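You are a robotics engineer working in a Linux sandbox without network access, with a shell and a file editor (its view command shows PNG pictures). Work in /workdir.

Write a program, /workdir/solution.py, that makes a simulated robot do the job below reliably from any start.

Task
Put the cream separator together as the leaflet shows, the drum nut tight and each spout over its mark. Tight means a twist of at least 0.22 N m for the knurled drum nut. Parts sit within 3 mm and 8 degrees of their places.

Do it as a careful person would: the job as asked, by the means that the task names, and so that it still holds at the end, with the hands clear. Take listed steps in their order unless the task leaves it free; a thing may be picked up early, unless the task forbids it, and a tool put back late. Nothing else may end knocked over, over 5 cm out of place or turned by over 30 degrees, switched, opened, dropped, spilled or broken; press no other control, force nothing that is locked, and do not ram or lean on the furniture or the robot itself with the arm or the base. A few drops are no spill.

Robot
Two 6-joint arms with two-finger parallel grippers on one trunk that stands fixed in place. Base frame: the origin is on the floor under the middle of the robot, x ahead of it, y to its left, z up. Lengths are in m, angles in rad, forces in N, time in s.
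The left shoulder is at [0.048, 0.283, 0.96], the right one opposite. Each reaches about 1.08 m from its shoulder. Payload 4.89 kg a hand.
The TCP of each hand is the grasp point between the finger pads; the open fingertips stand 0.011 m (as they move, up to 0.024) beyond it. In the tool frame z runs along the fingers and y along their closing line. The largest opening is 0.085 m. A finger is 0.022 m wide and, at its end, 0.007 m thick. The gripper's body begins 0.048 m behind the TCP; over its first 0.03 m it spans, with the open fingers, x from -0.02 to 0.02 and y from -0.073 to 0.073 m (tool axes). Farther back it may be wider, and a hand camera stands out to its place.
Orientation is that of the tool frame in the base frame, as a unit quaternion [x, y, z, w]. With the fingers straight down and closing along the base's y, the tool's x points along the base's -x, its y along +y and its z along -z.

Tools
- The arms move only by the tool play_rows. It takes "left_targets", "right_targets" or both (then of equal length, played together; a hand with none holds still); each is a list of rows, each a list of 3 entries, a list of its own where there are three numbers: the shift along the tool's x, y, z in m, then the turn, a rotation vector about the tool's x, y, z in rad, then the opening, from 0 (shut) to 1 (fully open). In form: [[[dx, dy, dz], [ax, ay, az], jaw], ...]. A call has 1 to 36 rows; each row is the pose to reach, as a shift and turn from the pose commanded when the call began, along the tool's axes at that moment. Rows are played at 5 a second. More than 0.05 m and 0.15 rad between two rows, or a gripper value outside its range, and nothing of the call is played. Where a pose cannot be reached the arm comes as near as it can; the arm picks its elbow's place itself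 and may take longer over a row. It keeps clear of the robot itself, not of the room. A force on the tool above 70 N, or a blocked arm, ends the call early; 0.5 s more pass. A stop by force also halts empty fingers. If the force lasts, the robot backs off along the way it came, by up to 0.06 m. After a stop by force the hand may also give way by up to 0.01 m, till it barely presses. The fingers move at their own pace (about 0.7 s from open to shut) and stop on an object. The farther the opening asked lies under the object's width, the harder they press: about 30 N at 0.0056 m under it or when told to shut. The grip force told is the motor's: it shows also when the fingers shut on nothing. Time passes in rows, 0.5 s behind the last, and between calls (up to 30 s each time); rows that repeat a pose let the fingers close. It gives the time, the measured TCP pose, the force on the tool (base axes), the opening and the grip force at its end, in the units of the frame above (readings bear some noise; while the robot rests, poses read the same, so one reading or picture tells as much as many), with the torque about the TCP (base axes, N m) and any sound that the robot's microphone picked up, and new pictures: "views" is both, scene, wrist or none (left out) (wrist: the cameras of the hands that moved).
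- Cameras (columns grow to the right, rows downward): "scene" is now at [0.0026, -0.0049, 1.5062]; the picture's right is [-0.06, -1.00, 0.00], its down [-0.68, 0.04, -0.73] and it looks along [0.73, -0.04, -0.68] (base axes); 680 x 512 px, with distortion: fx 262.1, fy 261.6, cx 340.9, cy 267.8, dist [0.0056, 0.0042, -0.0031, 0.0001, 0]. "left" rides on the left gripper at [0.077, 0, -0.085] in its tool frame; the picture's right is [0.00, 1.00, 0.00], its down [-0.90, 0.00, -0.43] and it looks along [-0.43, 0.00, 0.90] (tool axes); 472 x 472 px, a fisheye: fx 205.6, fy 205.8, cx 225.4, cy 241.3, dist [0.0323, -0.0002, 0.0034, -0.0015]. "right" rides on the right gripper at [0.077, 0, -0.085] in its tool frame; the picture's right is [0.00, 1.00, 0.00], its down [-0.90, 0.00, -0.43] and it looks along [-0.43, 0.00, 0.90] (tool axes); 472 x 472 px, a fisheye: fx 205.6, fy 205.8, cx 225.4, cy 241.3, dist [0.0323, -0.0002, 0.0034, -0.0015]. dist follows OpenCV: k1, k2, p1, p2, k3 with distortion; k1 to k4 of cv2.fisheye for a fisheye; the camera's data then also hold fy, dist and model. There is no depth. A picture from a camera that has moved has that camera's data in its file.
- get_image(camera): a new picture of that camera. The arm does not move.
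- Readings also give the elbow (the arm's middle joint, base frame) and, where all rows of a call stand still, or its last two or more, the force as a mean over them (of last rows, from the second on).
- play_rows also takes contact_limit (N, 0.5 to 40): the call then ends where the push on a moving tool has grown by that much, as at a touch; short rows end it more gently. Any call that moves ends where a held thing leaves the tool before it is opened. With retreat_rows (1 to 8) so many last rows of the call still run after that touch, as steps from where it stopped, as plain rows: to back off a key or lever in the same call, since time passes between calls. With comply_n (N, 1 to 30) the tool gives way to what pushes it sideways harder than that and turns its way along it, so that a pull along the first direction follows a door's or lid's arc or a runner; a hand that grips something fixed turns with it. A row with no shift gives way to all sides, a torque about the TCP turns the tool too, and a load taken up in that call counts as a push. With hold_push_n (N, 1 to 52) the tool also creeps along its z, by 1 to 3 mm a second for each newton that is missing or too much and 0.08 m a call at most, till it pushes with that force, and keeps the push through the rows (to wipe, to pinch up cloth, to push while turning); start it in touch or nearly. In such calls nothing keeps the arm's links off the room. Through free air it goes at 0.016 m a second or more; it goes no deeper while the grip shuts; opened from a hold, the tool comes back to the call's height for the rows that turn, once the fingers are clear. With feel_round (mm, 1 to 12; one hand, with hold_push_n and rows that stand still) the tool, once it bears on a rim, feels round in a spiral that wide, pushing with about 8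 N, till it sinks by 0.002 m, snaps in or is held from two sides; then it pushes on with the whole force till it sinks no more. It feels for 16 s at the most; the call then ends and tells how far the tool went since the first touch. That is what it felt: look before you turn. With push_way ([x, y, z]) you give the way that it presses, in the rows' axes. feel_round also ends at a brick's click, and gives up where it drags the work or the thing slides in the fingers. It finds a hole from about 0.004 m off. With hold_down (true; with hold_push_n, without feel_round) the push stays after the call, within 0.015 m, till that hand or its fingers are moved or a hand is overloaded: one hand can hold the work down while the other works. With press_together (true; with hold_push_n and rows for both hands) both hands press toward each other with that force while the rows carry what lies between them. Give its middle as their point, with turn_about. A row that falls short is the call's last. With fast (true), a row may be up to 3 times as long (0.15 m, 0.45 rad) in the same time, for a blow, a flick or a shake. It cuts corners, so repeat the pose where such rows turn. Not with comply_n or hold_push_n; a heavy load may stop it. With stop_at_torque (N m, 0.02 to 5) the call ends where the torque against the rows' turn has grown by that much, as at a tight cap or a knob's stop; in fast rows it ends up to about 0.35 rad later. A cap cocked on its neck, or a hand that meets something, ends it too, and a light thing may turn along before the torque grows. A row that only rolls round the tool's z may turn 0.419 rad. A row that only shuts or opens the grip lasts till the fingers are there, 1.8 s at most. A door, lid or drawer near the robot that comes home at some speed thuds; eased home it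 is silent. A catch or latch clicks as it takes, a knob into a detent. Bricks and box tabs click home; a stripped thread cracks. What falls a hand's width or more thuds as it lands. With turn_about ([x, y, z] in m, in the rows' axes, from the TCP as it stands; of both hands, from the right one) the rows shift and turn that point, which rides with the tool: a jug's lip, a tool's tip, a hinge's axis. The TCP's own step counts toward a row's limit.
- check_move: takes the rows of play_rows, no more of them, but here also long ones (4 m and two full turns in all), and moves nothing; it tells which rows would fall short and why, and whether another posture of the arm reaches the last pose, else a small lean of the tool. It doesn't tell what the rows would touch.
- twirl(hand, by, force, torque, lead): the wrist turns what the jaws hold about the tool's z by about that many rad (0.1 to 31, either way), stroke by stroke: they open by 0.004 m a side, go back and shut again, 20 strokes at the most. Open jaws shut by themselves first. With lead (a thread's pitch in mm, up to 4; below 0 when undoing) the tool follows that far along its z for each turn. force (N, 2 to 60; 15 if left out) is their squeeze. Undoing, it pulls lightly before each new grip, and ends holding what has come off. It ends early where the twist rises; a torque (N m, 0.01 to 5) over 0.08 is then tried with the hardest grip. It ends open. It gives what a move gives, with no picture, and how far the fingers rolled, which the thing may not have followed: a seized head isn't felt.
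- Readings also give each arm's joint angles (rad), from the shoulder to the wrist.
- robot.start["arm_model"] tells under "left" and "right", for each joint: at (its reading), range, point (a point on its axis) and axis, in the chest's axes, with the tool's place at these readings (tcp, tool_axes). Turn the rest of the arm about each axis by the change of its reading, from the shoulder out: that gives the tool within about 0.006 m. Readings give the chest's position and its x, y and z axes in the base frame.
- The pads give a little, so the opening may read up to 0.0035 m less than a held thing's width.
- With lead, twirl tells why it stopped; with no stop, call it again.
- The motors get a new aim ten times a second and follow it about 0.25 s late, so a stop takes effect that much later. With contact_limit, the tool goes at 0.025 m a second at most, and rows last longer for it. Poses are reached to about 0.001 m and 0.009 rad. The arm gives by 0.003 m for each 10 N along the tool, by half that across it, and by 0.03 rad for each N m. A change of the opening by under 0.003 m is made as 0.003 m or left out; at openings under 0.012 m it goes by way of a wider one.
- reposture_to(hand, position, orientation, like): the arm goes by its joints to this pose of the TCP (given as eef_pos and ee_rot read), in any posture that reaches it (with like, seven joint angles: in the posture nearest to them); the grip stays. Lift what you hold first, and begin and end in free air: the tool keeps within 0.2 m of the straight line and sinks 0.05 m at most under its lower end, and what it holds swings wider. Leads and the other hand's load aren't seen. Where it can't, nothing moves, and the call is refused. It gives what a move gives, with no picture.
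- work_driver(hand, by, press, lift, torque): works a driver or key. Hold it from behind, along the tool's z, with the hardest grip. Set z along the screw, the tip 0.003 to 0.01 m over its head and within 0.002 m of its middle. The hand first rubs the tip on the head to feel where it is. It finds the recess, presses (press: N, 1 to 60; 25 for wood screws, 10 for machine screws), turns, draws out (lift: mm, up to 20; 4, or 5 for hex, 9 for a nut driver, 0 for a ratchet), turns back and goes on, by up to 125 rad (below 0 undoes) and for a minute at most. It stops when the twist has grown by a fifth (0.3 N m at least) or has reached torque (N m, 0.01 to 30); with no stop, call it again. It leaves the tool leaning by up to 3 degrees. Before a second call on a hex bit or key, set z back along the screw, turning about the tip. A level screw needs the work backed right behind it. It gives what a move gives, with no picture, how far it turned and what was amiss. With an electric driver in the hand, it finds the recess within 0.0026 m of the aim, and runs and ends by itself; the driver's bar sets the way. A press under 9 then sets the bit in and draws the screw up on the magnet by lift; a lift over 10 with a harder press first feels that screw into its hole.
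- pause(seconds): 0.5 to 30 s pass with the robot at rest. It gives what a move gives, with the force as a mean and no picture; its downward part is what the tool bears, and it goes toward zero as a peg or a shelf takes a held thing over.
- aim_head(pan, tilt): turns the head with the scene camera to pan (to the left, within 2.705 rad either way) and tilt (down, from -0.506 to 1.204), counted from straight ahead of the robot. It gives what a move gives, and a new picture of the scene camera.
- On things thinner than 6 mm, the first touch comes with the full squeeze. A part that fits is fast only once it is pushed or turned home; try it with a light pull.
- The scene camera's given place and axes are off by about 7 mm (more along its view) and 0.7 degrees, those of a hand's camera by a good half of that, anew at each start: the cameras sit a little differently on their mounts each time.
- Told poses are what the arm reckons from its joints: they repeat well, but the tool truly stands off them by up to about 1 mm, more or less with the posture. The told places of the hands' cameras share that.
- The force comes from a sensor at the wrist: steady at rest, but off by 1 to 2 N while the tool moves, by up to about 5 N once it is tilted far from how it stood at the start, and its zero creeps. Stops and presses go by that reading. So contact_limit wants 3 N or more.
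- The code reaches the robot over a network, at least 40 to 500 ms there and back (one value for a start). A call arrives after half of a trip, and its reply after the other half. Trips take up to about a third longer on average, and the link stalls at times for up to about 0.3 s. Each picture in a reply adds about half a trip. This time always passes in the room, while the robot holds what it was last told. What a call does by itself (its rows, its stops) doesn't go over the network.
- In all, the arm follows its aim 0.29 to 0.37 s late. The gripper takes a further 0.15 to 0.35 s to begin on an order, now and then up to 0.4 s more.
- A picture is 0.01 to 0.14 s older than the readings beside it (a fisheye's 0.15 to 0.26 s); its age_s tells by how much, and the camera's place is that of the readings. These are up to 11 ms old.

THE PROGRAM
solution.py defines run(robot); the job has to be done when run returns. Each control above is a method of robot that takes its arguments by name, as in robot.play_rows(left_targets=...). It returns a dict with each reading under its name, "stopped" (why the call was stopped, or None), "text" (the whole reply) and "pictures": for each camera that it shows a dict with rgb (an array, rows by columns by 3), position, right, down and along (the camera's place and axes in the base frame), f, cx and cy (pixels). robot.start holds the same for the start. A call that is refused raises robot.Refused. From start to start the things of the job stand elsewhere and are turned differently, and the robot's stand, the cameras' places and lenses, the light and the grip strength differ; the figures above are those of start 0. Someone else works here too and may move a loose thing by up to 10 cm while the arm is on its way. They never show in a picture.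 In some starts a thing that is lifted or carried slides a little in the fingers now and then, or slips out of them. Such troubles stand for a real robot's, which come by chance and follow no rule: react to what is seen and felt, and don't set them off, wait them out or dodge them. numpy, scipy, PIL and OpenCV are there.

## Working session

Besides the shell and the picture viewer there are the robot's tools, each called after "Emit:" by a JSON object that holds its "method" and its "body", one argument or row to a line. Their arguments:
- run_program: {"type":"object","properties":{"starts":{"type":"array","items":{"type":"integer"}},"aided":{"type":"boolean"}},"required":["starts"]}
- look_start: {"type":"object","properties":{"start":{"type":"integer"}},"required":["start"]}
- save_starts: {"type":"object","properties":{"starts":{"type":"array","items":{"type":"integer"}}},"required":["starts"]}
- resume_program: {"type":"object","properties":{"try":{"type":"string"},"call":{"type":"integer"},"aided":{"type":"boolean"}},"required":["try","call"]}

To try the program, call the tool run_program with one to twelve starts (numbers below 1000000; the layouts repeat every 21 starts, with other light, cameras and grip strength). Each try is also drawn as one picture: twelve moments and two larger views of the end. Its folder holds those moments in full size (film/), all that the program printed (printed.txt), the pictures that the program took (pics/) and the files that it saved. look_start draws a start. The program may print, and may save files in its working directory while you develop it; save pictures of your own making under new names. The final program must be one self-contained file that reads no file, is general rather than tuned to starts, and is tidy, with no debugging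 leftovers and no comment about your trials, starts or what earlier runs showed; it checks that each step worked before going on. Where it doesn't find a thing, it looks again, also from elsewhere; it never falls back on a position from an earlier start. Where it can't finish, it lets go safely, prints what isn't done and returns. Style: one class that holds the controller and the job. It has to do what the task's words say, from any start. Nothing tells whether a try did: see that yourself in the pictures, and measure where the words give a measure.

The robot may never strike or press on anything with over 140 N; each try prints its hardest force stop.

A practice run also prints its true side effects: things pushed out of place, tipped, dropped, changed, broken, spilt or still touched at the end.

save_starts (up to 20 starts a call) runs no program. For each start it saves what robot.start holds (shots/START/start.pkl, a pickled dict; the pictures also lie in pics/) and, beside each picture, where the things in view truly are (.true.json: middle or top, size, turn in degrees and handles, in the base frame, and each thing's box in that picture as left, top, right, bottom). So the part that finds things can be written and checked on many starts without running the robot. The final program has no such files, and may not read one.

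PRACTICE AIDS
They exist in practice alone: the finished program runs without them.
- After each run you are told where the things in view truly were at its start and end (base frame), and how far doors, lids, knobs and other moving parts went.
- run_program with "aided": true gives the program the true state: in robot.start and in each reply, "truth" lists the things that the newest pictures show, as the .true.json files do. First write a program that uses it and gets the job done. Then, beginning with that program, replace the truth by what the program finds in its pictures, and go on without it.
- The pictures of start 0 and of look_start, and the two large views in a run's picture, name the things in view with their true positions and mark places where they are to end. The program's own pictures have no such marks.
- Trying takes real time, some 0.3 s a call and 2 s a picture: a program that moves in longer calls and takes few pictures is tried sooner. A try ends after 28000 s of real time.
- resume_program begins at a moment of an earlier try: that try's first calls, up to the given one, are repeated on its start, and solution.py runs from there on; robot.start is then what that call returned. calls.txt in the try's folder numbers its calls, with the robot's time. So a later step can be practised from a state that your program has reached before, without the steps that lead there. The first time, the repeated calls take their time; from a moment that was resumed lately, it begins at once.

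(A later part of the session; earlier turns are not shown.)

```bash
cd /workdir; cat src/d_kin.py
```

```text
def arm_posture(hand, tools):
    """For tool poses: the reach to spare, the wrist's roll, the arm's heading and balls round it."""
    base = np.array([BASE_X, SIDE[hand] * BASE_Y, SHOULDER])
    along = tools[..., :3, 2]
    wrist = tools[..., :3, 3] - TOOL_LENGTH * along
    x, y, _ = np.moveaxis(wrist - base, -1, 0)
    heading = np.arctan2(y, x) + SIDE[hand] * np.arcsin(ARM_OFFSET / np.hypot(x, y))
    across = np.stack([-np.sin(heading), np.cos(heading), 0 * heading], -1)
    outward = unit(np.cross(along, across))
    bend = wrist - WRIST_OFFSET * outward
    forearm_end = bend + SIDE[hand] * ARM_OFFSET * across
    span = np.linalg.norm(forearm_end - base, axis=-1, keepdims=True)
    ahead = (UPPER_ARM ** 2 - FOREARM ** 2 + span ** 2) / (2 * span)
    line = (forearm_end - base) / span
    elbow = (base + ahead * line
             + np.sqrt(np.maximum(UPPER_ARM ** 2 - ahead ** 2, 0)) * np.cross(line, across))
    roll = np.arctan2(-(outward * tools[..., :3, 1]).sum(-1), -(outward * tools[..., :3, 0]).sum(-1))
    balls = [wrist + 0.02 * outward, (wrist + bend) / 2, bend - 0.02 * outward,
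             (bend + forearm_end) / 2]
    balls += [forearm_end + share * (elbow - forearm_end) for share in np.linspace(0, 1, 7)]
    return SimpleNamespace(slack=UPPER_ARM + FOREARM - span[..., 0], roll=roll, heading=heading,
                           line=line, balls=np.stack(balls, -2))


FINGER_ENDS = 8


def hand_balls(opening):
    """Balls (x, y, z, radius) that fill the hand; the fingers' ends come first."""
    half, tip = opening / 2, fingertip(opening)
    finger = [(0.007, half + 0.0035, tip - 0.004, 0.004), (-0.007, half + 0.0035, tip - 0.004, 0.004),
              (0, half + 0.005, tip - 0.016, 0.01), (0, half + 0.006, tip - 0.03, 0.011),
              (0, half + 0.015, tip - 0.05, 0.019), (0, half / 2 + 0.028, -0.055, 0.022),
              (0, 0.05 + opening / 10, -0.078, 0.02)]
    fingers = [(x, side * y, z, radius) for x, y, z, radius in finger for side in (-1, 1)]
    body = [(0, 0, -z, 0.04) for z in (0.095, 0.125, 0.155, 0.185, 0.215, 0.245)]
    camera = [(0.083, 0, -0.1, 0.025), (0.055, 0, -0.115, 0.012), (-0.043, 0, -0.1, 0.023)]
    return np.array(fingers + body + camera)


def clearance(hand, tools, opening, things, load=None):
    """The gap that arm, hand and load leave to the table and the things (a tree of points)."""
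    balls, links = hand_balls(opening), arm_posture(hand, tools).balls
    centres = np.concatenate([transform(tools, balls[:, :3]), links], -2)
    radii = np.r_[balls[:, 3], np.full(links.shape[-2], 0.048)]
    gaps = things.query(centres, distance_upper_bound=0.09)[0] - radii
    over_table = centres[..., 2] - radii - TABLE
    over_table[..., :FINGER_ENDS] += 0.04 * (over_table[..., :FINGER_ENDS] > 0.001)
    gap = np.minimum(gaps, over_table).min(-1)
    if load is not None:
        points = transform(tools, load)
        gap = np.minimum(gap, things.query(points, distance_upper_bound=0.04)[0].min(-1))
        gap = np.minimum(gap, points[..., 2].min(-1) - TABLE)
    return np.minimum(gap, 0.04)


def within_reach(hand, tools, slack=0.004):
    """The poses, drawn in toward the arm's base as far as the arm's length demands."""
    for _ in range(6):
        posture = arm_posture(hand, tools)
        short = np.maximum(slack - posture.slack, 0)
        if not short.any():
            break
        tools = shifted(tools, -short[..., None] * unit(posture.line * (1, 1, 0)))
    return tools


def between(hand, start, end, step, turn=0.12):
    """Tool poses that ease from start to end; the wrist rolls the way that its range allows."""
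    ends = np.array([start, end])
    angles = Rotation.from_matrix((ends @ FLIP)[:, :3, :3]).as_euler("ZYX")
    posture = arm_posture(hand, ends)
    near = posture.heading + posture.roll
    angles[:, 0] = near + wrap(angles[:, 0] - near)
    shift, swing = end[:3, 3] - start[:3, 3], angles[1] - angles[0]
    count = int(1.26 * max(np.linalg.norm(shift) / step, np.linalg.norm(swing) / turn)) + 1
    time = np.arange(1, count + 1)[:, None] / count
    shares = time - np.sin(2 * np.pi * time) / (8 * np.pi)
    path = shifted(np.eye(4), start[:3, 3] + shares * shift)
    path[:, :3, :3] = Rotation.from_euler("ZYX", angles[0] + shares * swing).as_matrix()
    return path @ FLIP


def at_height(pose, height):
    return shifted(pose, (height - pose[2, 3]) * UP)


def detours(start, goal, random):
    """Corners for paths from start to goal: straight, over the top, low and then up, roundabout."""
    yield []
    top = max(start[2, 3], goal[2, 3])
    for height in top + np.arange(0, 0.2, 0.03):
        yield [at_height(start, height), at_height(goal, height)]
    back = unit((start - goal)[:3, 3] * (1, 1, 0))
    for height, short, aside in product(np.arange(start[2, 3], goal[2, 3] - 0.04, 0.02)[:4],
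                                        (0.11, 0.14, 0.17, 0.21), (0, -0.07, 0.07, -0.14, 0.14)):
        first, last = at_height(start, height), shifted(goal, short * back)
        middle = shifted(first, (last - first)[:3, 3] * (0.5, 0.5, 0) + aside * np.cross(UP, back))
        yield [first, *[middle][:aside != 0], at_height(last, height), last]
    for _ in range(60):
        height = top + random.uniform(0, 0.15)
        first, last = (shifted(end, random.uniform((-0.1, -0.1, 0), (0.1, 0.1, 0.04))
                               * random.integers(2)) for end in (start, goal))
        yield [first, at_height(first, height), at_height(last, height), last]


def path_through(hand, corners):
    """Rows of tool poses from the first corner through the others."""
    inner = [within_reach(hand, corner, 0.01) for corner in corners[1:-1]]
    legs = [between(hand, *leg, 0.035) for leg in zip(corners[:1] + inner, inner + corners[-1:])
            if not np.allclose(*leg)]
    return within_reach(hand, np.concatenate(legs + [corners[-1:]]), 0.001)


def exposure(path, load, relief):
    """How badly a load would fall, from high up or onto things, summed over the rows of a path."""
    points = transform(path, some(load, 60))
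    height = points[..., 2] - TABLE
    return (height.min(1) + 0.15 * (height_over(relief, points) < height - MM).any(1)).sum()


def parking_pose(hand):
    return tool_pose((0.5, SIDE[hand] * 0.55, 1.08))


def backed(tools, distance):
    """Tool poses drawn back along the fingers."""
    return shifted(tools, -np.asarray(distance)[..., None] * tools[..., :3, 2])


def tilted(model, yaw, tilts):
    """The part on the table at each of the tilts, tipped about the closing line of a grip at yaw."""
    return laid_down(model, np.array([pose_of(pitch=tilt) for tilt in tilts]) @ pose_of(yaw=-yaw))


def landing(model, tool, yaw, opening):
    """The most upright rest that a grip can leave the part in, with the tilts to let go at.

    Returns the rest's rank and pairs of the tilt at letting go and the tilt of the rest.
    """
    balls = np.vstack([hand_balls(opening), (0, 0, -TOOL_LENGTH, 0.06)])
    for rank, (rest, limit) in enumerate(model.rests):
        if limit - rest < 0.25 and rest < np.pi:
            continue
        tilts = np.array([(sign * (rest + share * (limit - rest)), sign * rest)
                          for share in (0, 0.3, 0.5, 0.65, 0.8) for sign in (1, -1)])
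        tools = tilted(model, yaw, tilts[:, 0]) @ tool
        gaps = transform(tools, balls[:, :3])[..., 2] - balls[:, 3] - TABLE
        usable = (gaps.min(1) > 0.0015) & (gaps[:, FINGER_ENDS:].min(1) > 0.006) & (tools[:, 2, 2] < -0.05)
        if usable.any():
            return rank, tilts[usable]
    return len(model.rests), []


def grips_on(model):
    """The ways to hold a part, each with the tool's pose in the part's frame.

    A grip may be turned about the part's axis by any of its spins.
    """
    grips, body, spout = [], cKDTree(model.cloud), "spout" in model.name
    for hold, degrees in product(HOLDS[model.name], range(-176, 177, 8)):
        if not hold.leans[0] <= abs(degrees) <= hold.leans[1]:
            continue
        lean, width = np.radians(degrees), hold.width * MM
        opening, cosine = min(width + SPARE_OPENING, FULL_OPENING), np.cos(lean)
        level = max(hold.height, hold.floor + 11 * abs(np.sin(lean)) + max(6 * cosine, -20 * cosine))
        spins = (range(45, 316, 15) if hold.radial else [0]) if spout else range(0, 360, 15)
        balls = hand_balls(opening)
        for yaw in (np.pi / 2, -np.pi / 2) if hold.radial else (0, np.pi)[:1 + spout]:
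            tool = tool_pose(np.array([hold.offset, 0, level]) * MM, yaw, lean)
            extent = -transform(np.linalg.inv(tool), model.cloud)[:, 2].min()
            tool = backed(tool, fingertip(width) - 0.006)
            way = pose_of(yaw=np.radians(np.median(spins))) @ backed(tool, np.array([0, 0.01, 0.025]))
            gaps = body.query(transform(way, balls[:, :3]))[0] - balls[:, 3]
            if gaps[:, FINGER_ENDS:].min() > 0.002 and gaps.min() > -0.001:
                rank, tilts = landing(model, tool, yaw, opening)
                grips.append(SimpleNamespace(
                    tool=tool, yaw=yaw, spins=np.radians(spins), width=width, opening=opening,
                    approach=min(extent, 0.06) + 0.04, rank=rank, tilts=tilts, radial=hold.radial,
                    seats=abs(degrees) <= hold.seating and not (spout and yaw == 0)))
    return grips


def merit(hand, tools, opening, things):
    """How well the arm can stand at each tool pose: up to about 1, and below 0 where it cannot."""
    posture = arm_posture(hand, tools)
    least = np.minimum((posture.slack - 0.0005) / 0.02, (2.95 - np.abs(posture.roll)) / 0.3)
    usable = least > 0
    least[usable] = np.minimum(
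        least[usable], (clearance(hand, tools[usable], opening, things) - 0.002) / 0.015)
    return np.where(least > 0, np.minimum(least, 1) + 0.1 - 0.03 * np.abs(posture.roll), -1)


def taking_merit(hand, tools, grip, things):
    """The merit of gripping at the tool poses, coming in along the fingers and lifting."""
    ways = [backed(tools, share * grip.approach) for share in (0.3, 0.6, 1)]
    ways = [within_reach(hand, way, 0.02) for way in ways + [shifted(tools, 0.025 * UP)]]
    return merit(hand, np.array(ways + [tools, shifted(tools, 0.01 * UP)]), grip.opening, things).min(0)


def putting_merit(hand, tools, grip, things, drop):
    """The merit of coming straight down to the tool poses, and of drawing back from them."""
    ways = [shifted(tools, share * drop * UP) for share in (0, 0.3, 0.6, 1)]
    ways.append(within_reach(hand, backed(tools, grip.approach), 0.02))
    return merit(hand, np.array(ways), grip.opening, things).min(0)
```

```bash
cd /workdir; sed -n 1,300p src/e_class.py
```

```text
class SeparatorAssembler:
    """Drives the two arms, one at a time, keeps track of the parts and does the job."""

    def __init__(self, robot):
        self.robot = robot
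        self.reading = robot.start
        self.models = {name: build_model(name) for name in OUTLINES}
        self.grips = {name: grips_on(self.models[name]) for name in STEPS}
        self.hand = HANDS[0]
        self.aim = self.tool()
        self.opening = FULL_OPENING
        self.load = None
        self.mount = dict.fromkeys(HANDS, CAMERA_MOUNT)
        self.table_colour = {}
        self.housing = {}
        self.marks = {}
        self.leaflet = np.empty((0, 3))
        self.table = None
        self.poses = {}
        self.seated = []
        self.random = np.random.default_rng(0)

    # Moving

    def tool(self):
        pose = pose_of(self.reading[self.hand + "_eef_pos"])
        pose[:3, :3] = Rotation.from_quat(self.reading[self.hand + "_ee_rot"]).as_matrix()
        return pose

    def width(self):
        return self.reading[self.hand + "_gripper_width"]

    def play(self, tools, **options):
        """Plays tool poses as rows. Returns why that was stopped, or None."""
        tools, stopped = list(tools), None
        while tools and not stopped:
            changes = np.array([change_between(self.aim, tool) for tool in tools[:36]])
            count = np.r_[np.linalg.norm(changes[:, 3:], axis=1) < 2.9, False].argmin()
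            jaw = self.opening / FULL_OPENING
            rows = [[change[:3].tolist(), change[3:].tolist(), jaw] for change in changes[:count]]
            self.reading = self.robot.play_rows(**{self.hand + "_targets": rows}, **options)
            stopped = self.reading["stopped"]
            self.aim = self.tool() if stopped or "hold_push_n" in options else tools[count - 1]
            tools = tools[count:]
            if self.load and stopped:
                self.reading = self.robot.pause(seconds=0.5)
            if self.load and self.width() < self.load.grip.width / 2:
                name, self.load = self.load.name, None
                raise StepFailed(f"the {name} slipped out of the fingers")
        return stopped

    def move(self, goal, step=0.03, **options):
        goal = within_reach(self.hand, goal, 0.0005)
        return self.play([*between(self.hand, self.aim, goal, step), goal], **options)

    def settle(self, goal):
        """Goes the last bit to a pose in free air, as exactly as the arm can."""
        for _ in range(3):
            self.move(goal, 0.015)
            error = change_between(goal, self.tool())
            if np.linalg.norm(error[:3]) < 0.6 * MM and np.linalg.norm(error[3:]) < 0.006:
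                return
            self.aim = goal @ nudge(0.8 * error)

    def set_opening(self, opening):
        self.opening = opening
        self.play([self.aim] * 3)

    def surfaces(self, names):
        clouds = [transform(self.poses[name], self.models[name].cloud) for name in names]
        return np.vstack(clouds + [self.leaflet])

    def obstacles(self, *left_out):
        return cKDTree(self.surfaces(name for name in self.poses if name not in left_out))

    def travel(self, goal):
        """Goes to a pose in free air by a path that keeps clear of the things and a load low."""
        hand, start, goal = self.hand, self.aim, within_reach(self.hand, goal, 0.001)
        things, opening, load = self.obstacles(), max(self.opening, self.width()), None
        paths = (path_through(hand, [start, *corners, goal])
                 for corners in detours(start, goal, self.random))
        if self.load:
            load = transform(self.load.pose, some(self.models[self.load.name].cloud, 400))
            relief = relief_of(things.data)
            paths = sorted(paths, key=lambda path: exposure(path, load, relief))
        gaps = clearance(hand, np.array([start, goal]), opening, things, load)
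        best_lack, best = np.inf, None
        for path in paths:
            wanted = [gap + 0.3 * np.linalg.norm(path[:, :3, 3] - end[:3, 3], axis=1)
                      for gap, end in zip(gaps, (start, goal))]
            wanted = np.clip(np.minimum(*wanted), 0.006, 0.03)
            lack = (1 - clearance(hand, path, opening, things, load) / wanted).max()
            if lack < best_lack:
                best_lack, best = lack, path
            if lack < 0.25:
                break
        if self.play(best, **({"contact_limit": 8} if best_lack > 0.6 else {})):
            raise StepFailed(f"the {hand} hand was stopped on its way")
        self.aim = goal @ nudge(0.7 * change_between(goal, self.tool()))

    def park(self):
        self.travel(parking_pose(self.hand))

    def take_turn(self, hand):
        """Makes this hand the working one, with the other one parked."""
        if hand != self.hand:
            self.park()
            self.hand = hand
            self.aim, self.opening = self.tool(), min(self.width(), FULL_OPENING)

    # Seeing

    def look(self):
        hand = self.hand
        picture = self.robot.get_image(camera=hand)["pictures"][hand]
        left, _, right = np.linalg.svd(np.column_stack(
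            [picture[key] for key in ("right", "down", "along")]))
        tool = self.tool()
        tool[:3, :3] = left @ right @ CAMERA_MOUNT[:3, :3].T
        view = make_view(picture, tool, self.mount[hand], self.width(), self.table_colour.get(hand))
        self.table_colour.setdefault(hand, view.table)
        return hidden_by(view, self.surfaces(["housing"] + self.seated)) if self.seated else view

    def look_from(self, tool):
        self.travel(tool)
        self.play([self.aim])
        return self.look()

    def overview(self):
        """Finds the table, the leaflet and, roughly, the housing with the head's camera."""
        model = self.models["housing"]
        self.take_turn(HANDS[1])
        self.take_turn(HANDS[0])
        for pan, tilt in ((0, 0.72), (0.15, 0.85), (-0.15, 0.6)):
            view = make_view(self.robot.aim_head(pan=pan, tilt=tilt)["pictures"]["scene"])
            self.table = find_table(view)
            pose, score = search([view], model, self.free_spots("housing"))
            if score > 0.25:
                self.poses["housing"], self.leaflet = pose, find_leaflet(view)
                return
        raise StepFailed("the housing is not to be seen")

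    def calibrate(self):
        """Measures the housing, a spout's mark and the camera's mount with the working hand."""
        hand, model, housing = self.hand, self.models["housing"], self.poses["housing"]
        side, spout = SIDE[hand], "milk spout" if hand == "left" else "cream spout"
        above = housing[:3, 3] + (-0.02, side * 0.03, 0.16)
        views = [self.look_from(tool_pose(above, side * yaw)) for yaw in (1.5, 0, -1.9)]
        housing, _ = best_pose(views, model, poses_round(housing, 0.04, 0.004))
        views.append(self.look_from(side_view(housing, -side * 0.87)))
        mount, housing = fit_mount(views, self.mount[hand], model, housing)
        if support(views, model, housing) < 0.3:
            raise StepFailed("the housing could not be measured")
        self.mount[hand], self.housing[hand], self.poses["housing"] = mount, housing, housing
        for yaw in (-0.4, -1.3, 0.2, None):
            self.marks[spout], score = find_mark(views, housing, spout)
            if score > 0.7:
                return
            if yaw is None:
                raise StepFailed(f"the mark for the {spout} is not to be seen")
            views.append(self.look_from(side_view(housing, side * yaw)))

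    def survey(self, hand, x=0.83):
        """Pictures of one hand's side of the table."""
        self.take_turn(hand)
        self.opening = FULL_OPENING
        height = max(1.03, self.stack_top() + 0.08)
        middle = self.poses["housing"][1, 3] / 2
        return [self.look_from(tool_pose((x, middle + SIDE[hand] * y, height), 0, 0.15))
                for y in (0.15, 0.45)]

    def has_room(self, name, spots):
        """Whether the part could stand at each of the spots: on the table and not in another thing."""
        room = inset(self.table, spots) > 0
        for other, pose in self.poses.items():
            if other != name and {name, other} != {"tank tap", "tap holder"}:
                apart = 0.8 * (self.models[other].radius + self.models[name].radius)
                room &= np.linalg.norm((spots - pose[:3, 3])[..., :2], axis=-1) > apart
        return room

    def free_spots(self, name, near=None):
        spots = table_spots()
        spots = spots[self.has_room(name, spots)]
        return spots if near is None else spots[np.hypot(*(spots - near)[:, :2].T) < 0.13]

    def find_parts(self, views, names):
        """Notes where the named things stand on the table, the clearest ones first."""
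        found = {name: search(views, self.models[name], self.free_spots(name)) for name in names}
        while found:
            name = max(found, key=lambda key: found[key][1])
            pose, score = found.pop(name)
            if score < LIKELY:
                break
            if self.has_room(name, pose[:3, 3]):
                self.poses[name] = pose
            else:
                found[name] = search(views, self.models[name], self.free_spots(name))

    def look_round(self, place):
        """Pictures of a place from four sides."""
        self.take_turn("left" if place[1] > self.poses["housing"][1, 3] else "right")
        self.opening, things, views = FULL_OPENING, self.obstacles(), []
        over = shifted(tool_pose((*place[:2], TABLE + 0.17)), np.arange(0, 0.3, 0.02)[:, None] * UP)
        for roll in (-2.3, -0.8, 0.8, 2.3):
            yaw = arm_posture(self.hand, over[0]).heading + roll
            tools = within_reach(self.hand, over @ pose_of(yaw=-yaw) @ pose_of((0.03, 0, 0)), 0.01)
            gaps = clearance(self.hand, tools, FULL_OPENING, things)
            views.append(self.look_from(tools[gaps.clip(max=0.035).argmax()]))
        return views

    def hiding_places(self, name, near):
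        """Places to look for a lost part: where it was last, then wherever its colour shows."""
        if near is not None:
            yield near
        spots = table_spots()
        for x in (0.83, 0.68, 0.95):
            views = self.survey("left", x) + self.survey("right", x)
            known = self.surfaces(other for other in self.poses if other != name)
            likely = likelihood_map([hidden_by(view, known) for view in views], self.models[name],
                                    spots, np.zeros(spots.shape[:2]))
            likely *= self.has_room(name, spots)
            for _ in range(2):
                place = spots.reshape(-1, 3)[likely.argmax()]
                likely *= np.linalg.norm(spots - place, axis=-1) > 0.12
                yield place
            yield self.poses["housing"][:3, 3]

    def find_again(self, name, near=None):
        """Looks for a lost part, however it lies. Meanwhile room is left for it on top of the stack."""
        model, housing, visited = self.models[name], self.poses["housing"], []
        self.poses[name] = at_height(housing, self.stack_top())
        guesses = shifted(housing, (STEPS[name] * MM + np.arange(0, self.drop(name), MM))[:, None] * UP)
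        for place in self.hiding_places(name, near):
            if any(np.hypot(*(place - other)[:2]) < 0.04 for other in visited):
                continue
            visited.append(place)
            views = self.look_round(place)
            self.follow_parts(views, name)
            known = self.surfaces(other for other in self.poses if other != name)
            views = [hidden_by(view, known) for view in views]
            pose, score = locate(views, model, place, relief_of(known), guesses, self.random)
            if score > LIKELY:
                self.poses[name] = levelled(model, pose)
                return
        del self.poses[name]
        raise StepFailed(f"the {name} is not to be seen")

    def follow_parts(self, views, *left_out):
        """Follows loose things near the camera that have been moved."""
        for name, pose in self.poses.items():
            model = self.models[name]
            if name in ("housing", *self.seated, *left_out) or tilt_of(pose) > 0.01:
                continue
            in_view = [view for view in views if edge_evidence(view, model, pose)[1] > 0.5]
            if in_view and best_pose(in_view, model, poses_round(pose, 0.002, MM))[1] < 0.2:
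                found, score = search(views, model, self.free_spots(name, pose[:3, 3]))
                if score > CLEAR:
                    self.poses[name] = found

    def measure_load(self):
        """Notes whether and how the held part has slid in the fingers."""
        load, view = self.load, self.look()
        pose, pads = view.tool @ load.pose, view.tool @ PADS
        before = edge_evidence(view, load.model, pose)[0]
        fitted, score = fit_pose(view, load.model, pose, pads, SLIDE_SPREAD)
        if max(score, before) < 0.75 * load.score:
            fits = [(fitted, score + 0.03)] + fit_slides(view, load.model, pose, pads)
            fitted, score = max(fits, key=lambda fit: fit[1])
        if score > 1.1 * before + 0.01:
            load.pose = np.linalg.inv(view.tool) @ fitted

    # Planning

    def stack_top(self):
        return max(self.poses[name][2, 3] + self.models[name].height
                   for name in ["housing"] + self.seated)

    def seats(self, name, hand):
        """The poses in which a part is seated: a spout over its mark, others turned any way."""
        yaws = [self.marks[name]] if name in self.marks else all_round(10)
        return spun(self.housing[hand] @ pose_of(STEPS[name] * MM * UP), yaws)

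    def drop(self, name):
        """How far above its seat a part has to come in to pass over what is there."""
        return self.stack_top() + 0.012 - TABLE - STEPS[name] * MM

    def seating_merits(self, name, things):
        """For each hand and grip, how well the hand can seat the part when it holds it so."""
        return {hand: [putting_merit(hand, self.seats(name, hand) @ grip.tool, grip, things,
                                     self.drop(name)).max() if grip.seats else -1
                       for grip in self.grips[name]] for hand in HANDS}

    def choices(self, name, pose, seating, things, below=np.inf):
        """The grips with which a part can be taken at a pose, best first.

        A grip's detour is 0 if it seats the part, else 1 more than the rank of the rest it leads to.
        Only grips with a detour below the given one are considered.
        """
```

```bash
cd /workdir; sed -n 301,580p src/e_class.py; cat dev/debug.py; cat dev/ed.py dev/lg.py dev/plan_all.py dev/explore2.py
```

```text
        choices = []
        for hand in HANDS:
            for grip, putting in zip(self.grips[name], seating[hand]):
                detour = 0 if putting > 0 else 1 + grip.rank
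                tools = spun(pose, grip.spins) @ grip.tool
                usable = np.flatnonzero((np.abs(tools[:, 2, 1]) < 0.45) & (tools[:, 2, 2] < -0.25))
                if detour >= below or not len(usable):
                    continue
                tools = tools[usable]
                taking = taking_merit(hand, tools, grip, things)
                values = np.minimum(taking, putting) + 0.3 * (taking + putting)
                if detour:
                    values = taking - 4 * detour
                    values -= abs(np.subtract(*grip.tilts[0])) if len(grip.tilts) else 9
                values -= 0.8 * np.arccos(np.minimum(-tools[:, 2, 2], 1)) + 3 * np.abs(tools[:, 2, 1])
                values -= 0.5 * grip.radial + 2 * max(0, -SIDE[hand] * pose[1, 3])
                best = np.where(taking > 0, values, -np.inf).argmax()
                if taking[best] > 0:
                    choices.append(altered(
                        grip, hand=hand, detour=detour, value=values[best],
                        tool=np.linalg.inv(pose) @ tools[best], yaw=grip.yaw + grip.spins[usable[best]]))
        return sorted(choices, key=lambda choice: -choice.value)

    def stopover(self, name, grip, held, near):
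        """Where to put down a part that is held so, that it can then be taken with a better grip.

        Returns the pose to let go of it in and the pose in which it comes to rest, or None.
        """
        model, things = self.models[name], self.obstacles(name)
        seating = self.seating_merits(name, things)
        spots = table_spots(0.03)
        spots = spots[inset(self.table, spots) > max(model.radius, model.height) + 0.02]
        room = things.query(spots + 0.01 * UP)[0] - max(model.radius, model.height / 2)
        slack = {hand: arm_posture(hand, shifted(tool_pose(0.06 * UP), spots)).slack for hand in HANDS}
        taking = np.max([np.minimum(slack[hand], 0.03 * max(seating[hand])) for hand in HANDS], 0)
        cost = np.hypot(*(spots - near)[:, :2].T) + 6 * np.maximum(0.06 - room, 0)
        cost += 20 * np.maximum(0.03 - np.minimum(slack[grip.hand], taking), 0)
        spots = spots[np.argsort(cost)[:240]] - TABLE * UP
        for group, tilts in product(np.split(spots, (20, 80)), grip.tilts[:3]):
            poses, rests = (shifted(turned(pose, all_round(15), (0, 0, 0)), group[:, None]).reshape(-1, 4, 4)
                            for pose in tilted(model, grip.yaw, tilts))
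            gaps = things.query(transform(rests, some(model.cloud, 100)), distance_upper_bound=0.04)[0]
            merits = putting_merit(grip.hand, poses @ np.linalg.inv(held), grip, things, 0.03)
            merits = np.minimum(merits, (gaps.min(1) - 0.015) / 0.02)
            usable = np.flatnonzero(merits > max(0.05, 0.6 * merits.max()))
            for index in some(usable, min(len(usable), 40)):
                choices = self.choices(name, rests[index], seating, things, grip.detour or 1)
                if choices and (choices[0].detour or choices[0].value > 0.3):
                    return poses[index], rests[index]
        return None

    def plan(self, name):
        """The best grip to take a part with: to seat it, or else to put it down more handily."""
        things, pose = self.obstacles(name), self.poses[name]
        for grip in self.choices(name, pose, self.seating_merits(name, things), things)[:12]:
            if not grip.detour or self.stopover(name, grip, np.linalg.inv(grip.tool), pose[:3, 3]):
                return grip
        raise StepFailed(f"there is no way to take hold of the {name}")

    # Handling

    def sight(self, view, name):
        """Measures a loose part anew in a close picture; returns how far it is from where it was."""
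        model, before = self.models[name], self.poses[name]
        pose = refine([view], model, best_pose([view], model, poses_round(before, 0.004, MM))[0])
        if evidence(view, model, pose) < 0.12 or edge_evidence(view, model, pose)[0] < 0.35:
            raise StepFailed(f"the {name} is not where it was")
        self.poses[name] = pose
        return np.linalg.norm(pose[:3, 3] - before[:3, 3])

    def approach(self, name):
        """Brings the open fingers over a loose part, following what is moved. Returns the grip."""
        for _ in range(4):
            grip, known = self.plan(name), dict(self.poses)
            self.take_turn(grip.hand)
            self.opening = grip.opening
            view = self.look_from(backed(known[name] @ grip.tool, grip.approach))
            self.follow_parts([view])
            self.sight(view, name)
            if all(np.allclose(pose[:3, 3], self.poses[other][:3, 3], atol=0.006)
                   for other, pose in known.items()):
                return grip
        raise StepFailed(f"the {name} does not stay in its place")

    def grasp(self, name):
        """Shuts the fingers on a loose part and measures how it sits between them."""
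        grip, model = self.approach(name), self.models[name]
        self.settle(backed(self.poses[name] @ grip.tool, grip.approach - 0.015))
        if self.sight(self.look(), name) > 0.003:
            raise StepFailed(f"the {name} has moved")
        if self.move(self.poses[name] @ grip.tool, 0.005, contact_limit=6):
            raise StepFailed(f"the fingers met something on their way to the {name}")
        self.set_opening(0)
        if not -0.004 < self.width() - grip.width < 0.004 or self.width() < 0.0005:
            raise StepFailed(f"the {name} is not between the fingers")
        view, pose = self.look(), self.poses.pop(name)
        if pose[2, 3] == TABLE and tilt_of(pose) == 0:
            pose = refine([view], model, pose)
        else:
            pose, _ = fit_pose(view, model, view.tool @ np.linalg.inv(grip.tool), view.tool @ PADS,
                               SLIDE_SPREAD)
        model = as_seen(view, model, pose)
        self.load = SimpleNamespace(name=name, grip=grip, pose=np.linalg.inv(view.tool) @ pose,
                                    model=model, score=edge_evidence(view, model, pose)[0])

    def lift(self):
        self.move(shifted(self.aim, 0.025 * UP), 0.01)
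        self.measure_load()

    def lower(self, target, drop):
        """Brings the load down onto a pose till it touches; returns how far above that it ends."""
        load = self.load
        for _ in range(3):
            held = load.pose
            self.settle(shifted(target, drop * UP) @ np.linalg.inv(held))
            self.measure_load()
            if load.pose is held:
                break
        goal = target @ np.linalg.inv(load.pose)
        self.move(shifted(goal, -0.005 * UP), 0.0025, contact_limit=6)
        return self.tool()[2, 3] - goal[2, 3]

    def release(self):
        """Lets go of the load where it is and draws the hand back."""
        load, self.load = self.load, None
        self.poses[load.name] = self.tool() @ load.pose
        self.set_opening(load.grip.opening)
        self.move(backed(self.aim, load.grip.approach), 0.012)

    def set_down(self):
        """Puts the load down on a free spot of the table, as nearly upright as its grip allows."""
        load = self.load
        poses = self.stopover(load.name, load.grip, load.pose, self.aim[:3, 3])
        if poses is None:
            raise StepFailed(f"there is no room to set the {load.name} down")
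        target, rest = poses
        self.travel(shifted(target, 0.025 * UP) @ np.linalg.inv(load.pose))
        self.lower(target, 0.015)
        self.release()
        self.poses[load.name] = levelled(self.models[load.name], rest)
        if tilt_of(target) > 0.01:
            self.find_again(load.name, rest[:3, 3])

    def seat(self):
        """Brings the load to its seat and lets go of it there."""
        load = self.load
        name, drop, seats = load.name, self.drop(load.name), self.seats(load.name, self.hand)
        tools = seats @ np.linalg.inv(load.pose)
        seat = seats[putting_merit(self.hand, tools, load.grip, self.obstacles(), drop).argmax()]
        self.travel(shifted(seat, drop * UP) @ np.linalg.inv(load.pose))
        self.measure_load()
        for offset in SEAT_TRIES:
            short = self.lower(shifted(seat, np.array(offset) * MM), drop - 0.006)
            if name == "drum bottom" and 0.0025 < short < 0.018:
                short = self.turn_onto_spindle(seat)
            if name == "drum nut":
                short -= (NUT_START - STEPS[name]) * MM
            if short < 0.0025:
                break
            self.move(shifted(self.aim, max(drop - short - 0.012, 0.004) * UP), 0.008)
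            self.measure_load()
        else:
            raise StepFailed(f"the {name} does not go down to its seat")
        self.finish_step(seat)

    def finish_step(self, seat):
        """Lets go of the load on its seat, the nut after tightening it, and sees that it sits there."""
        name = self.load.name
        if name == "drum nut":
            self.tighten(seat)
        self.release()
        self.poses[name] = seat
        self.check_seat(name)
        self.seated.append(name)

    def check_seat(self, name):
        self.look()

    def turn_onto_spindle(self, seat):
        """Turns the drum bottom under a light push till its socket drops over the hexagon."""
        start, things, yaws = self.aim, self.obstacles(), np.arange(1, 31) * 0.04
        way = max((turned(start, sign * yaws, seat[:3, 3]) for sign in (1, -1)),
                  key=lambda tools: merit(self.hand, tools, self.load.grip.opening, things).min())
        self.play(way, hold_push_n=6, stop_at_torque=0.12, push_way=(-start[2, :3]).tolist())
        self.move(shifted(self.aim, -0.02 * UP), 0.0025, contact_limit=8)
        return (self.tool() @ self.load.pose)[2, 3] - seat[2, 3]

    def twirl(self, **options):
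        self.reading = self.robot.twirl(hand=self.hand, force=20, **options)
        self.aim, self.opening = self.tool(), min(self.width(), FULL_OPENING)
        return self.reading["stopped"]

    def tighten(self, seat):
        """Starts the nut on its thread and screws it down till the twist is reached."""
        self.play([self.aim @ pose_of(yaw=0.1 * row) for row in range(1, 21)], hold_push_n=6,
                  stop_at_torque=0.15)
        load, self.load = self.load, None
        for _ in range(4):
            stopped = self.twirl(by=20, torque=NUT_TWIST, lead=NUT_PITCH)
            if stopped:
                break
        if "rose to the torque" not in (stopped or ""):
            raise StepFailed("the drum nut has not come tight")
        if (self.aim @ load.pose)[2, 3] - seat[2, 3] > 0.005:
            self.twirl(by=-15, lead=-NUT_PITCH)
            raise StepFailed("the drum nut sticks on its thread")
        self.load = load

    def recover(self):
        """After a failed step: sets down what is held, or frees the fingers."""
        if self.load:
            foot = (self.aim @ self.load.pose)[:3, 3]
            over_stack = np.hypot(*(foot - self.poses["housing"][:3, 3])[:2]) < 0.06
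            lift = self.stack_top() + 0.012 - foot[2] if over_stack else 0
            self.move(shifted(self.aim, max(lift, 0.01) * UP), 0.008)
            self.set_down()
        else:
            self.set_opening(min(self.width() + SPARE_OPENING, FULL_OPENING))
            self.move(backed(self.aim, 0.05), 0.01)

    # The job

    def on_stud(self, name):
        """Whether this is the nut and it already sits on its thread."""
        offset = self.poses[name][:3, 3] - self.poses["housing"][:3, 3]
        return (name == "drum nut" and np.hypot(*offset[:2]) < 0.003 and tilt_of(self.poses[name]) < 0.15
                and offset[2] < (NUT_START + 2) * MM)

    def attempt(self, name):
        """Takes a part and seats it, or puts it down more handily."""
        if self.on_stud(name):
            seat = self.seats(name, self.hand)[0]
            self.poses[name] = at_height(seat, self.poses[name][2, 3])
            self.grasp(name)
            return self.finish_step(seat)
        self.grasp(name)
        self.lift()
        return self.set_down() if self.load.grip.detour else self.seat()

    def install(self, name):
        """Does one step of the leaflet, beginning it anew whenever something goes wrong."""
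        near, failed = None, False
        for _ in range(ATTEMPTS):
            try:
                if failed:
                    self.recover()
                failed = False
                if name not in self.poses:
                    self.find_again(name, near)
                self.attempt(name)
            except StepFailed as failure:
                print(f"Trying again: {failure}.")
                near, failed = self.poses.pop(name, self.tool())[:3, 3], True
            if name in self.seated:
                return
        raise StepFailed(f"the {name} could not be seated")

    def assemble(self):
        self.overview()
        views = []
        for hand in HANDS:
            self.take_turn(hand)
            self.calibrate()
            views += self.survey(hand)
        self.find_parts(views, [name for name in OUTLINES if name != "housing"])
        for name in STEPS:
            if name not in self.poses:
                self.find_again(name)
        for name in STEPS:
            self.install(name)
        self.park()


def run(robot):
    SeparatorAssembler(robot).assemble()


# ---- development wrapper ----
import pickle, time, traceback
np.set_printoptions(precision=1, suppress=True, linewidth=220)
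TRACE = open('trace.txt', 'w')


def true_pose(t):
    """Only for upright things."""
    c = np.array(t['centre'][:2])
    if 'spout' in t['name']:
        a = np.radians(t['yaw']); c = c + 0.036 * np.array([-np.sin(a), np.cos(a)])
    return pose_of([*c, t['foot_top_z'][0]], np.radians(t['yaw'] - 90))


class Spy:
    def __init__(s, robot):
        s._r = robot; s.start = robot.start; s.Refused = robot.Refused; s.n = 0; s.truth = {}; s.last = None; s.t = 0
    def __getattr__(s, k):
        f = getattr(s._r, k)
        def call(**kw):
            rep = f(**kw); s.n += 1; s.last = rep; s.t = rep.get('time', s.t)
            if rep.get('pictures'):
                s.truth = {t['name'].replace('knurled ', ''): t for t in rep.get('truth') or []}
            lines = [l[:200] for l in rep['text'].split('\n') if not l.startswith(('left', 'right', 'chest', 'head', 'time', 'stops so')) and 'as much as was asked' not in l]
            if lines and k not in ('get_image', 'aim_head') and (rep.get('stopped') or k == 'twirl' or 'sound' in rep['text'].lower() or 'heard' in rep['text'].lower() or 'short' in rep['text']):
                print(f'   #{s.n} {k} ', lines, file=TRACE, flush=True)
            return rep
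        return call


class Debug(SeparatorAssembler):
    def __init__(s, robot):
        super().__init__(Spy(robot)); s.log = []; s.view = None
    def say(s, *a):
        print(f'#{s.robot.n} t={s.robot.t:.0f}', *a, file=TRACE, flush=True)
    def look(s):
        v = s.view = super().look(); hand = s.hand
        s.log.append(dict(n=s.robot.n, hand=hand, pic={k: x for k, x in s.robot.last['pictures'][hand].items() if k != 'rgb'}, tool=v.tool, mount=s.mount[hand], width=s.width(),
                          table=s.table_colour[hand], truth=s.robot.last.get('truth'), poses=dict(s.poses), load=dict(vars(s.load)) if s.load else None, housing=dict(s.housing),
                          seated=list(s.seated), why='<'.join(f.name for f in traceback.extract_stack()[-2:-7:-1])))
        return v
    def tr(s, name):
        t = s.robot.truth.get(name)
        if not t: return ''
        return f"true {(true_pose(t)[:3, 3] - s.poses['housing'][:3, 3]) * 1000} tilt {t['tilt']} yaw {t['yaw'] - 90}"
    def rel(s, pose):
        return f"{(pose[:3, 3] - s.poses['housing'][:3, 3]) * 1000} tilt {np.degrees(tilt_of(pose)):.1f} yaw {np.degrees(yaw_of(pose)):.0f}"
    def calibrate(s):
        super().calibrate(); hand = s.hand
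        s.say('cal', hand, change_between(CAMERA_MOUNT, s.mount[hand]) * 1000, s.housing[hand][:3, 3] * 1000, {k: float(round(np.degrees(v), 1)) for k, v in s.marks.items()})
    def find(s, views, name, *a, **k):
        t = time.time(); pose, score = super().find(views, name, *a, **k)
        s.say('find', name, f'{score:.2f}', s.rel(pose) if pose is not None else None, s.tr(name), f'{time.time() - t:.1f}s')
        return pose, score
    def sight(s, view, name):
        try:
            return super().sight(view, name)
        finally:
            m, p = s.models[name], s.poses[name]
            s.say('  sight', name, f'ev {evidence(view, m, p):.2f} edge {edge_evidence(view, m, p)[0]:.2f}', s.rel(p), s.tr(name))
    def measure_load(s):
        before = s.load.pose; super().measure_load(); v, m = s.view, s.models[s.load.name]
        s.log[-1]['after'] = s.load.pose
        s.say('  load', s.load.name, f'{s.load.score:.2f} {edge_evidence(v, m, v.tool @ before)[0]:.2f} {edge_evidence(v, m, v.tool @ s.load.pose)[0]:.2f}',
              'kept' if before is s.load.pose else f'SLID {change_between(before, s.load.pose) * 1000}', 'at', s.rel(s.tool() @ s.load.pose), s.tr(s.load.name))
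    def plan(s, name):
        t = time.time(); p = super().plan(name)
        s.say('PLAN', name, p.hand, f'value {p.value:.2f} lean {np.degrees(p.grip.lean):.0f}', 'radial' * p.grip.radial, s.rel(s.poses[name]), f'{time.time() - t:.1f}s')
        return p
    def move(s, goal, *a, **k):
        r = super().move(goal, *a, **k)
        if 'contact_limit' in k:
            s.say('  guarded', bool(r), 'off goal', (s.tool()[:3, 3] - goal[:3, 3]) * 1000, 'F', np.array(s.reading[s.hand + '_contact_force']))
        return r
    def play(s, tools, **k):
        if k.get('contact_limit') == 8 and traceback.extract_stack()[-2].name == 'travel': s.say('TIGHT PATH')
        return super().play(tools, **k)
    def set_opening(s, o):
        super().set_opening(o)
        s.say('  jaw', f'{o * 1000:.0f} -> {s.width() * 1000:.1f}', 'grip', s.reading[s.hand + '_grasp_force'], 'F', np.array(s.reading[s.hand + '_contact_force']))
    def recover(s):
        s.say('RECOVER', s.why); super().recover()
    def seat(s):
        name = s.load.name; super().seat(); s.say('SEATED', name, s.tr(name))
    def set_down(s):
        name = s.load.name; super().set_down(); s.say('SET DOWN', name, s.rel(s.poses[name]))


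def run(robot):
    job = Debug(robot); t = time.time()
    def init(self, text):
        Exception.__init__(self, text); job.why = text; job.say('FAILED', text)
    StepFailed.__init__ = init
    try:
        job.assemble()
    except Exception:
        print(traceback.format_exc()[-500:]); job.say(traceback.format_exc())
    finally:
        print('seated', len(job.seated), 'calls', job.robot.n, 'time', job.robot.t, 'real', round(time.time() - t))
        pickle.dump(job.log, open('log.pkl', 'wb'))
import re
def sub(path, old, new, count=1):
    path='/workdir/src/'+path+'.py'; s=open(path).read(); assert old in s, (path, old); open(path,'w').write(s.replace(old,new,count))
def fn(path, name, new=''):
    """Replace (or remove) a module-level function."""
    path='/workdir/src/'+path+'.py'; s=open(path).read().rstrip('\n'); m=re.search(r'\n\n\ndef '+name+r'\(.*?(?=\n\n\n[A-Za-z#]|\Z)', s, re.S); assert m, name
    open(path,'w').write(s[:m.start()]+('\n\n\n'+new.strip('\n') if new else '')+s[m.end():]+'\n')
def method(name, new=''):
    path='/workdir/src/e_class.py'; s=open(path).read(); m=re.search(r'\n\n    def '+name+r'\(.*?(?=\n\n    def |\n\n    # [A-Z]|\n\n\ndef )', s, re.S); assert m, name
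    open(path,'w').write(s[:m.start()]+('\n\n'+new.strip('\n') if new else '')+s[m.end():])
def add(path, new):
    open('/workdir/src/'+path+'.py','a').write('\n\n'+new.strip('\n')+'\n')
import sys,pickle,time,os,glob,json; sys.path.insert(0,'/workdir/dev')
exec(''.join(open(f'/workdir/src/{f}.py').read() for f in ('a_head','b_colours','b_job','c_funcs','d_kin')))
from sheet import sheet
np.set_printoptions(precision=2,suppress=True,linewidth=200)
class Lazy(dict):
    def __missing__(s,k): s[k]=build_model(k); return s[k]
M=Lazy()
def load(run):
    L=pickle.load(open(f'/workdir/runs/{run}/log.pkl','rb'))
    fs=sorted((f for f in glob.glob(f'/workdir/runs/{run}/pics/*.png') if 'scene' not in f and '/000_' not in f),key=lambda f:int(os.path.basename(f).split('_')[0]))
    for e,f in zip(L,fs):
        assert e['hand'] in f,(e['n'],f); e['file']=f
    return L
def at(L,n): return min(L,key=lambda e:abs(e['n']-n))
def V(e): return make_view({**e['pic'],'rgb':cv2.imread(e['file'])[:,:,::-1]},e['tool'],e['mount'],e['width'],e['table'])
def tt(e,name):
    for t in e['truth'] or []:
        if t['name'].endswith(name): return t
def tp(e,name):
    t=tt(e,name)
    if t:
        c=np.array(t['centre'][:2])
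        if 'spout' in name:
            a=np.radians(t['yaw']); c=c+0.036*np.array([-np.sin(a),np.cos(a)])
        return pose_of([*c,t['foot_top_z'][0]],np.radians(t['yaw']-90))
def crop(view,items,centre,half=70,k=3,label='',dots=True):
    c=np.round(project(view,np.array(centre)[None])[0][0]).astype(int)
    A=np.array([[k,0,-(c[0]-half)*k+(k-1)/2],[0,k,-(c[1]-half)*k+(k-1)/2]],float)
    im=cv2.warpAffine(np.clip(view.rgb,0,255).astype(np.uint8),A,(int(2*half*k),int(2*half*k)),flags=cv2.INTER_CUBIC)
    for j,(m,pose) in enumerate(items):
        px,d,own,seen=visible_edges(view,m,pose)
        for q in px[seen]@A[:,:2].T+A[:,2]: cv2.circle(im,(int(q[0]*16),int(q[1]*16)),18,[(255,0,255),(0,255,0),(255,255,0)][j%3],-1,cv2.LINE_AA,4)
    cv2.putText(im,label,(4,14),0,0.5,(255,255,255),1,cv2.LINE_AA)
    return im
exec(open('dev/lg.py').read()); exec(open('src/e_class.py').read())
from truth import truth, axis_xy
class Fake: pass
r=Fake(); r.start=pickle.load(open('shots/0/start.pkl','rb'))
t=time.time(); J=SeparatorAssembler(r); print('init',round(time.time()-t,1))
def lean(g): return np.degrees(np.arctan2(-(pose_of(yaw=-g.yaw)@g.tool)[0,2]*-1,-g.tool[2,2]))
def setup(i):
    st=pickle.load(open(f'shots/{i}/start.pkl','rb')); v=make_view(st['pictures']['scene'])
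    D={n.replace('knurled ',''):t for n,t in truth(i).items()}
    J.table=find_table(v); J.poses={}
    h,_=search([v],M['housing'],J.free_spots('housing')); H=pose_of([*(np.round(h[:2,3]/0.05)*0.05),TABLE])
    sp=table_spots(); sp=sp[inset(J.table,sp)>0]; J.box=np.r_[sp.min(0)[:2],sp.max(0)[:2]]
    J.table=ConvexHull(np.array([(x,y) for x in (0.56,1.2) for y in (-0.72,0.72)])+[0,H[1,3]]).equations
    J.poses={'housing':H}; J.housing={'left':H,'right':H}; J.marks={'milk spout':np.radians(130),'cream spout':np.radians(230)}; J.seated=[]
    J.leaflet=np.mgrid[0:1,-0.33:0.17:0.01,0:0.31:0.01].reshape(3,-1).T+H[:3,3]+[0.25,0,0]
    for n,t in D.items():
        if t['tilt']==0: J.poses[n]=pose_of([*axis_xy(t),TABLE],np.radians(t['yaw']-90))
        else: J.poses[n]=shifted(laid_down(M[n],pose_of(yaw=0.7,pitch=M[n].rests[1][0])),[*t['centre'][:2],0])
    return H
def chain(n):
    line=''
    for k in range(5):
        try: c=J.plan(n)
        except StepFailed as e: return line+' !!'
        w=(J.poses[n]@c.tool)
        line+=f" {c.hand[0]}{lean(c):.0f}w{c.width*1000:.0f}^{180-np.degrees(tilt_of(w)):.0f}/{c.value:.1f}"
        if not c.detour: return line
        a,b=J.stopover(n,c,np.linalg.inv(c.tool),J.poses[n][:3,3]); J.poses[n]=levelled(M[n],b); line+=f'>{np.degrees(tilt_of(a)):.0f},{np.degrees(tilt_of(b)):.0f}^{180-np.degrees(tilt_of(a@c.tool)):.0f}>'
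    return line+' !!'
if __name__=='__main__':
  rng=np.random.default_rng(int(os.environ.get('SEED',0)))
  for i in map(int,sys.argv[1:]):
    H=setup(i); t=time.time(); line=f'{i} H{H[:2,3]} {J.box}'
    for n in STEPS:
        if os.environ.get('FALL'):
            home=J.poses[n]
            for tilt,lim in M[n].rests[1:]:
                if tilt<3.1 and lim-tilt<0.2: continue
                tree=J.obstacles(n)
                for _ in range(200):
                    a=rng.random(); p=shifted(laid_down(M[n],pose_of(yaw=rng.uniform(0,6.3),pitch=tilt)@pose_of(yaw=rng.uniform(0,6.3)*('spout' in n))),[*(a*home[:2,3]+(1-a)*H[:2,3]+rng.normal(size=2)*0.06),0])
                    if tree.query(transform(p,M[n].cloud))[0].min()>0.004 and J.has_room(n,p[:3,3]): break
                J.poses[n]=levelled(M[n],p); t1=time.time(); print(i,n,round(np.degrees(tilt)),p[:2,3],chain(n),round(time.time()-t1),flush=True)
        elif n in J.poses: line+=f" {n.split()[0][:2]+n.split()[-1][:3]}:"+chain(n).strip()
        J.poses[n]=J.seats(n,'left')[0]; J.seated.append(n)
    print(line,round(time.time()-t),flush=True)


def install(s, name):
    k = int(round(-s.poses['housing'][1, 3] / 0.05))
    if list(STEPS).index(name) % 3 != k: return
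    home = s.poses[name]
    s.pick(name); hand, load = s.hand, s.load; side = SIDE[hand]
    s.travel(tool_pose((0.6, side * 0.12, 1.08), side * 1.57, -1.35))
    s.measure_load()
    pose = s.tool() @ load.pose; aim, opening = s.aim, s.opening
    s.hand, s.load = HANDS[1 - HANDS.index(hand)], None
    s.aim, s.opening = s.tool(), FULL_OPENING
    s.poses[name] = pose
    for yaw, lean in ((1.57, 0.5), (1.57, 1.05), (0.9, 0.9)):
        tool = tool_pose(pose[:3, 3], side * yaw, lean); camera = tool @ CAMERA_MOUNT
        s.look_from(shifted(tool, tool[:3, 3] - camera[:3, 3] - (0.17 + 0.7 * s.models[name].radius) * camera[:3, 2]))
        s.say('SHOW', name, s.rel(pose), s.tr(name))
    s.park(); del s.poses[name]
    s.hand, s.load, s.aim, s.opening = hand, load, aim, opening
    s.travel(shifted(home, 0.025 * UP) @ np.linalg.inv(load.pose))
    s.lower(home, 0.015); s.release()


Debug.install = install
```

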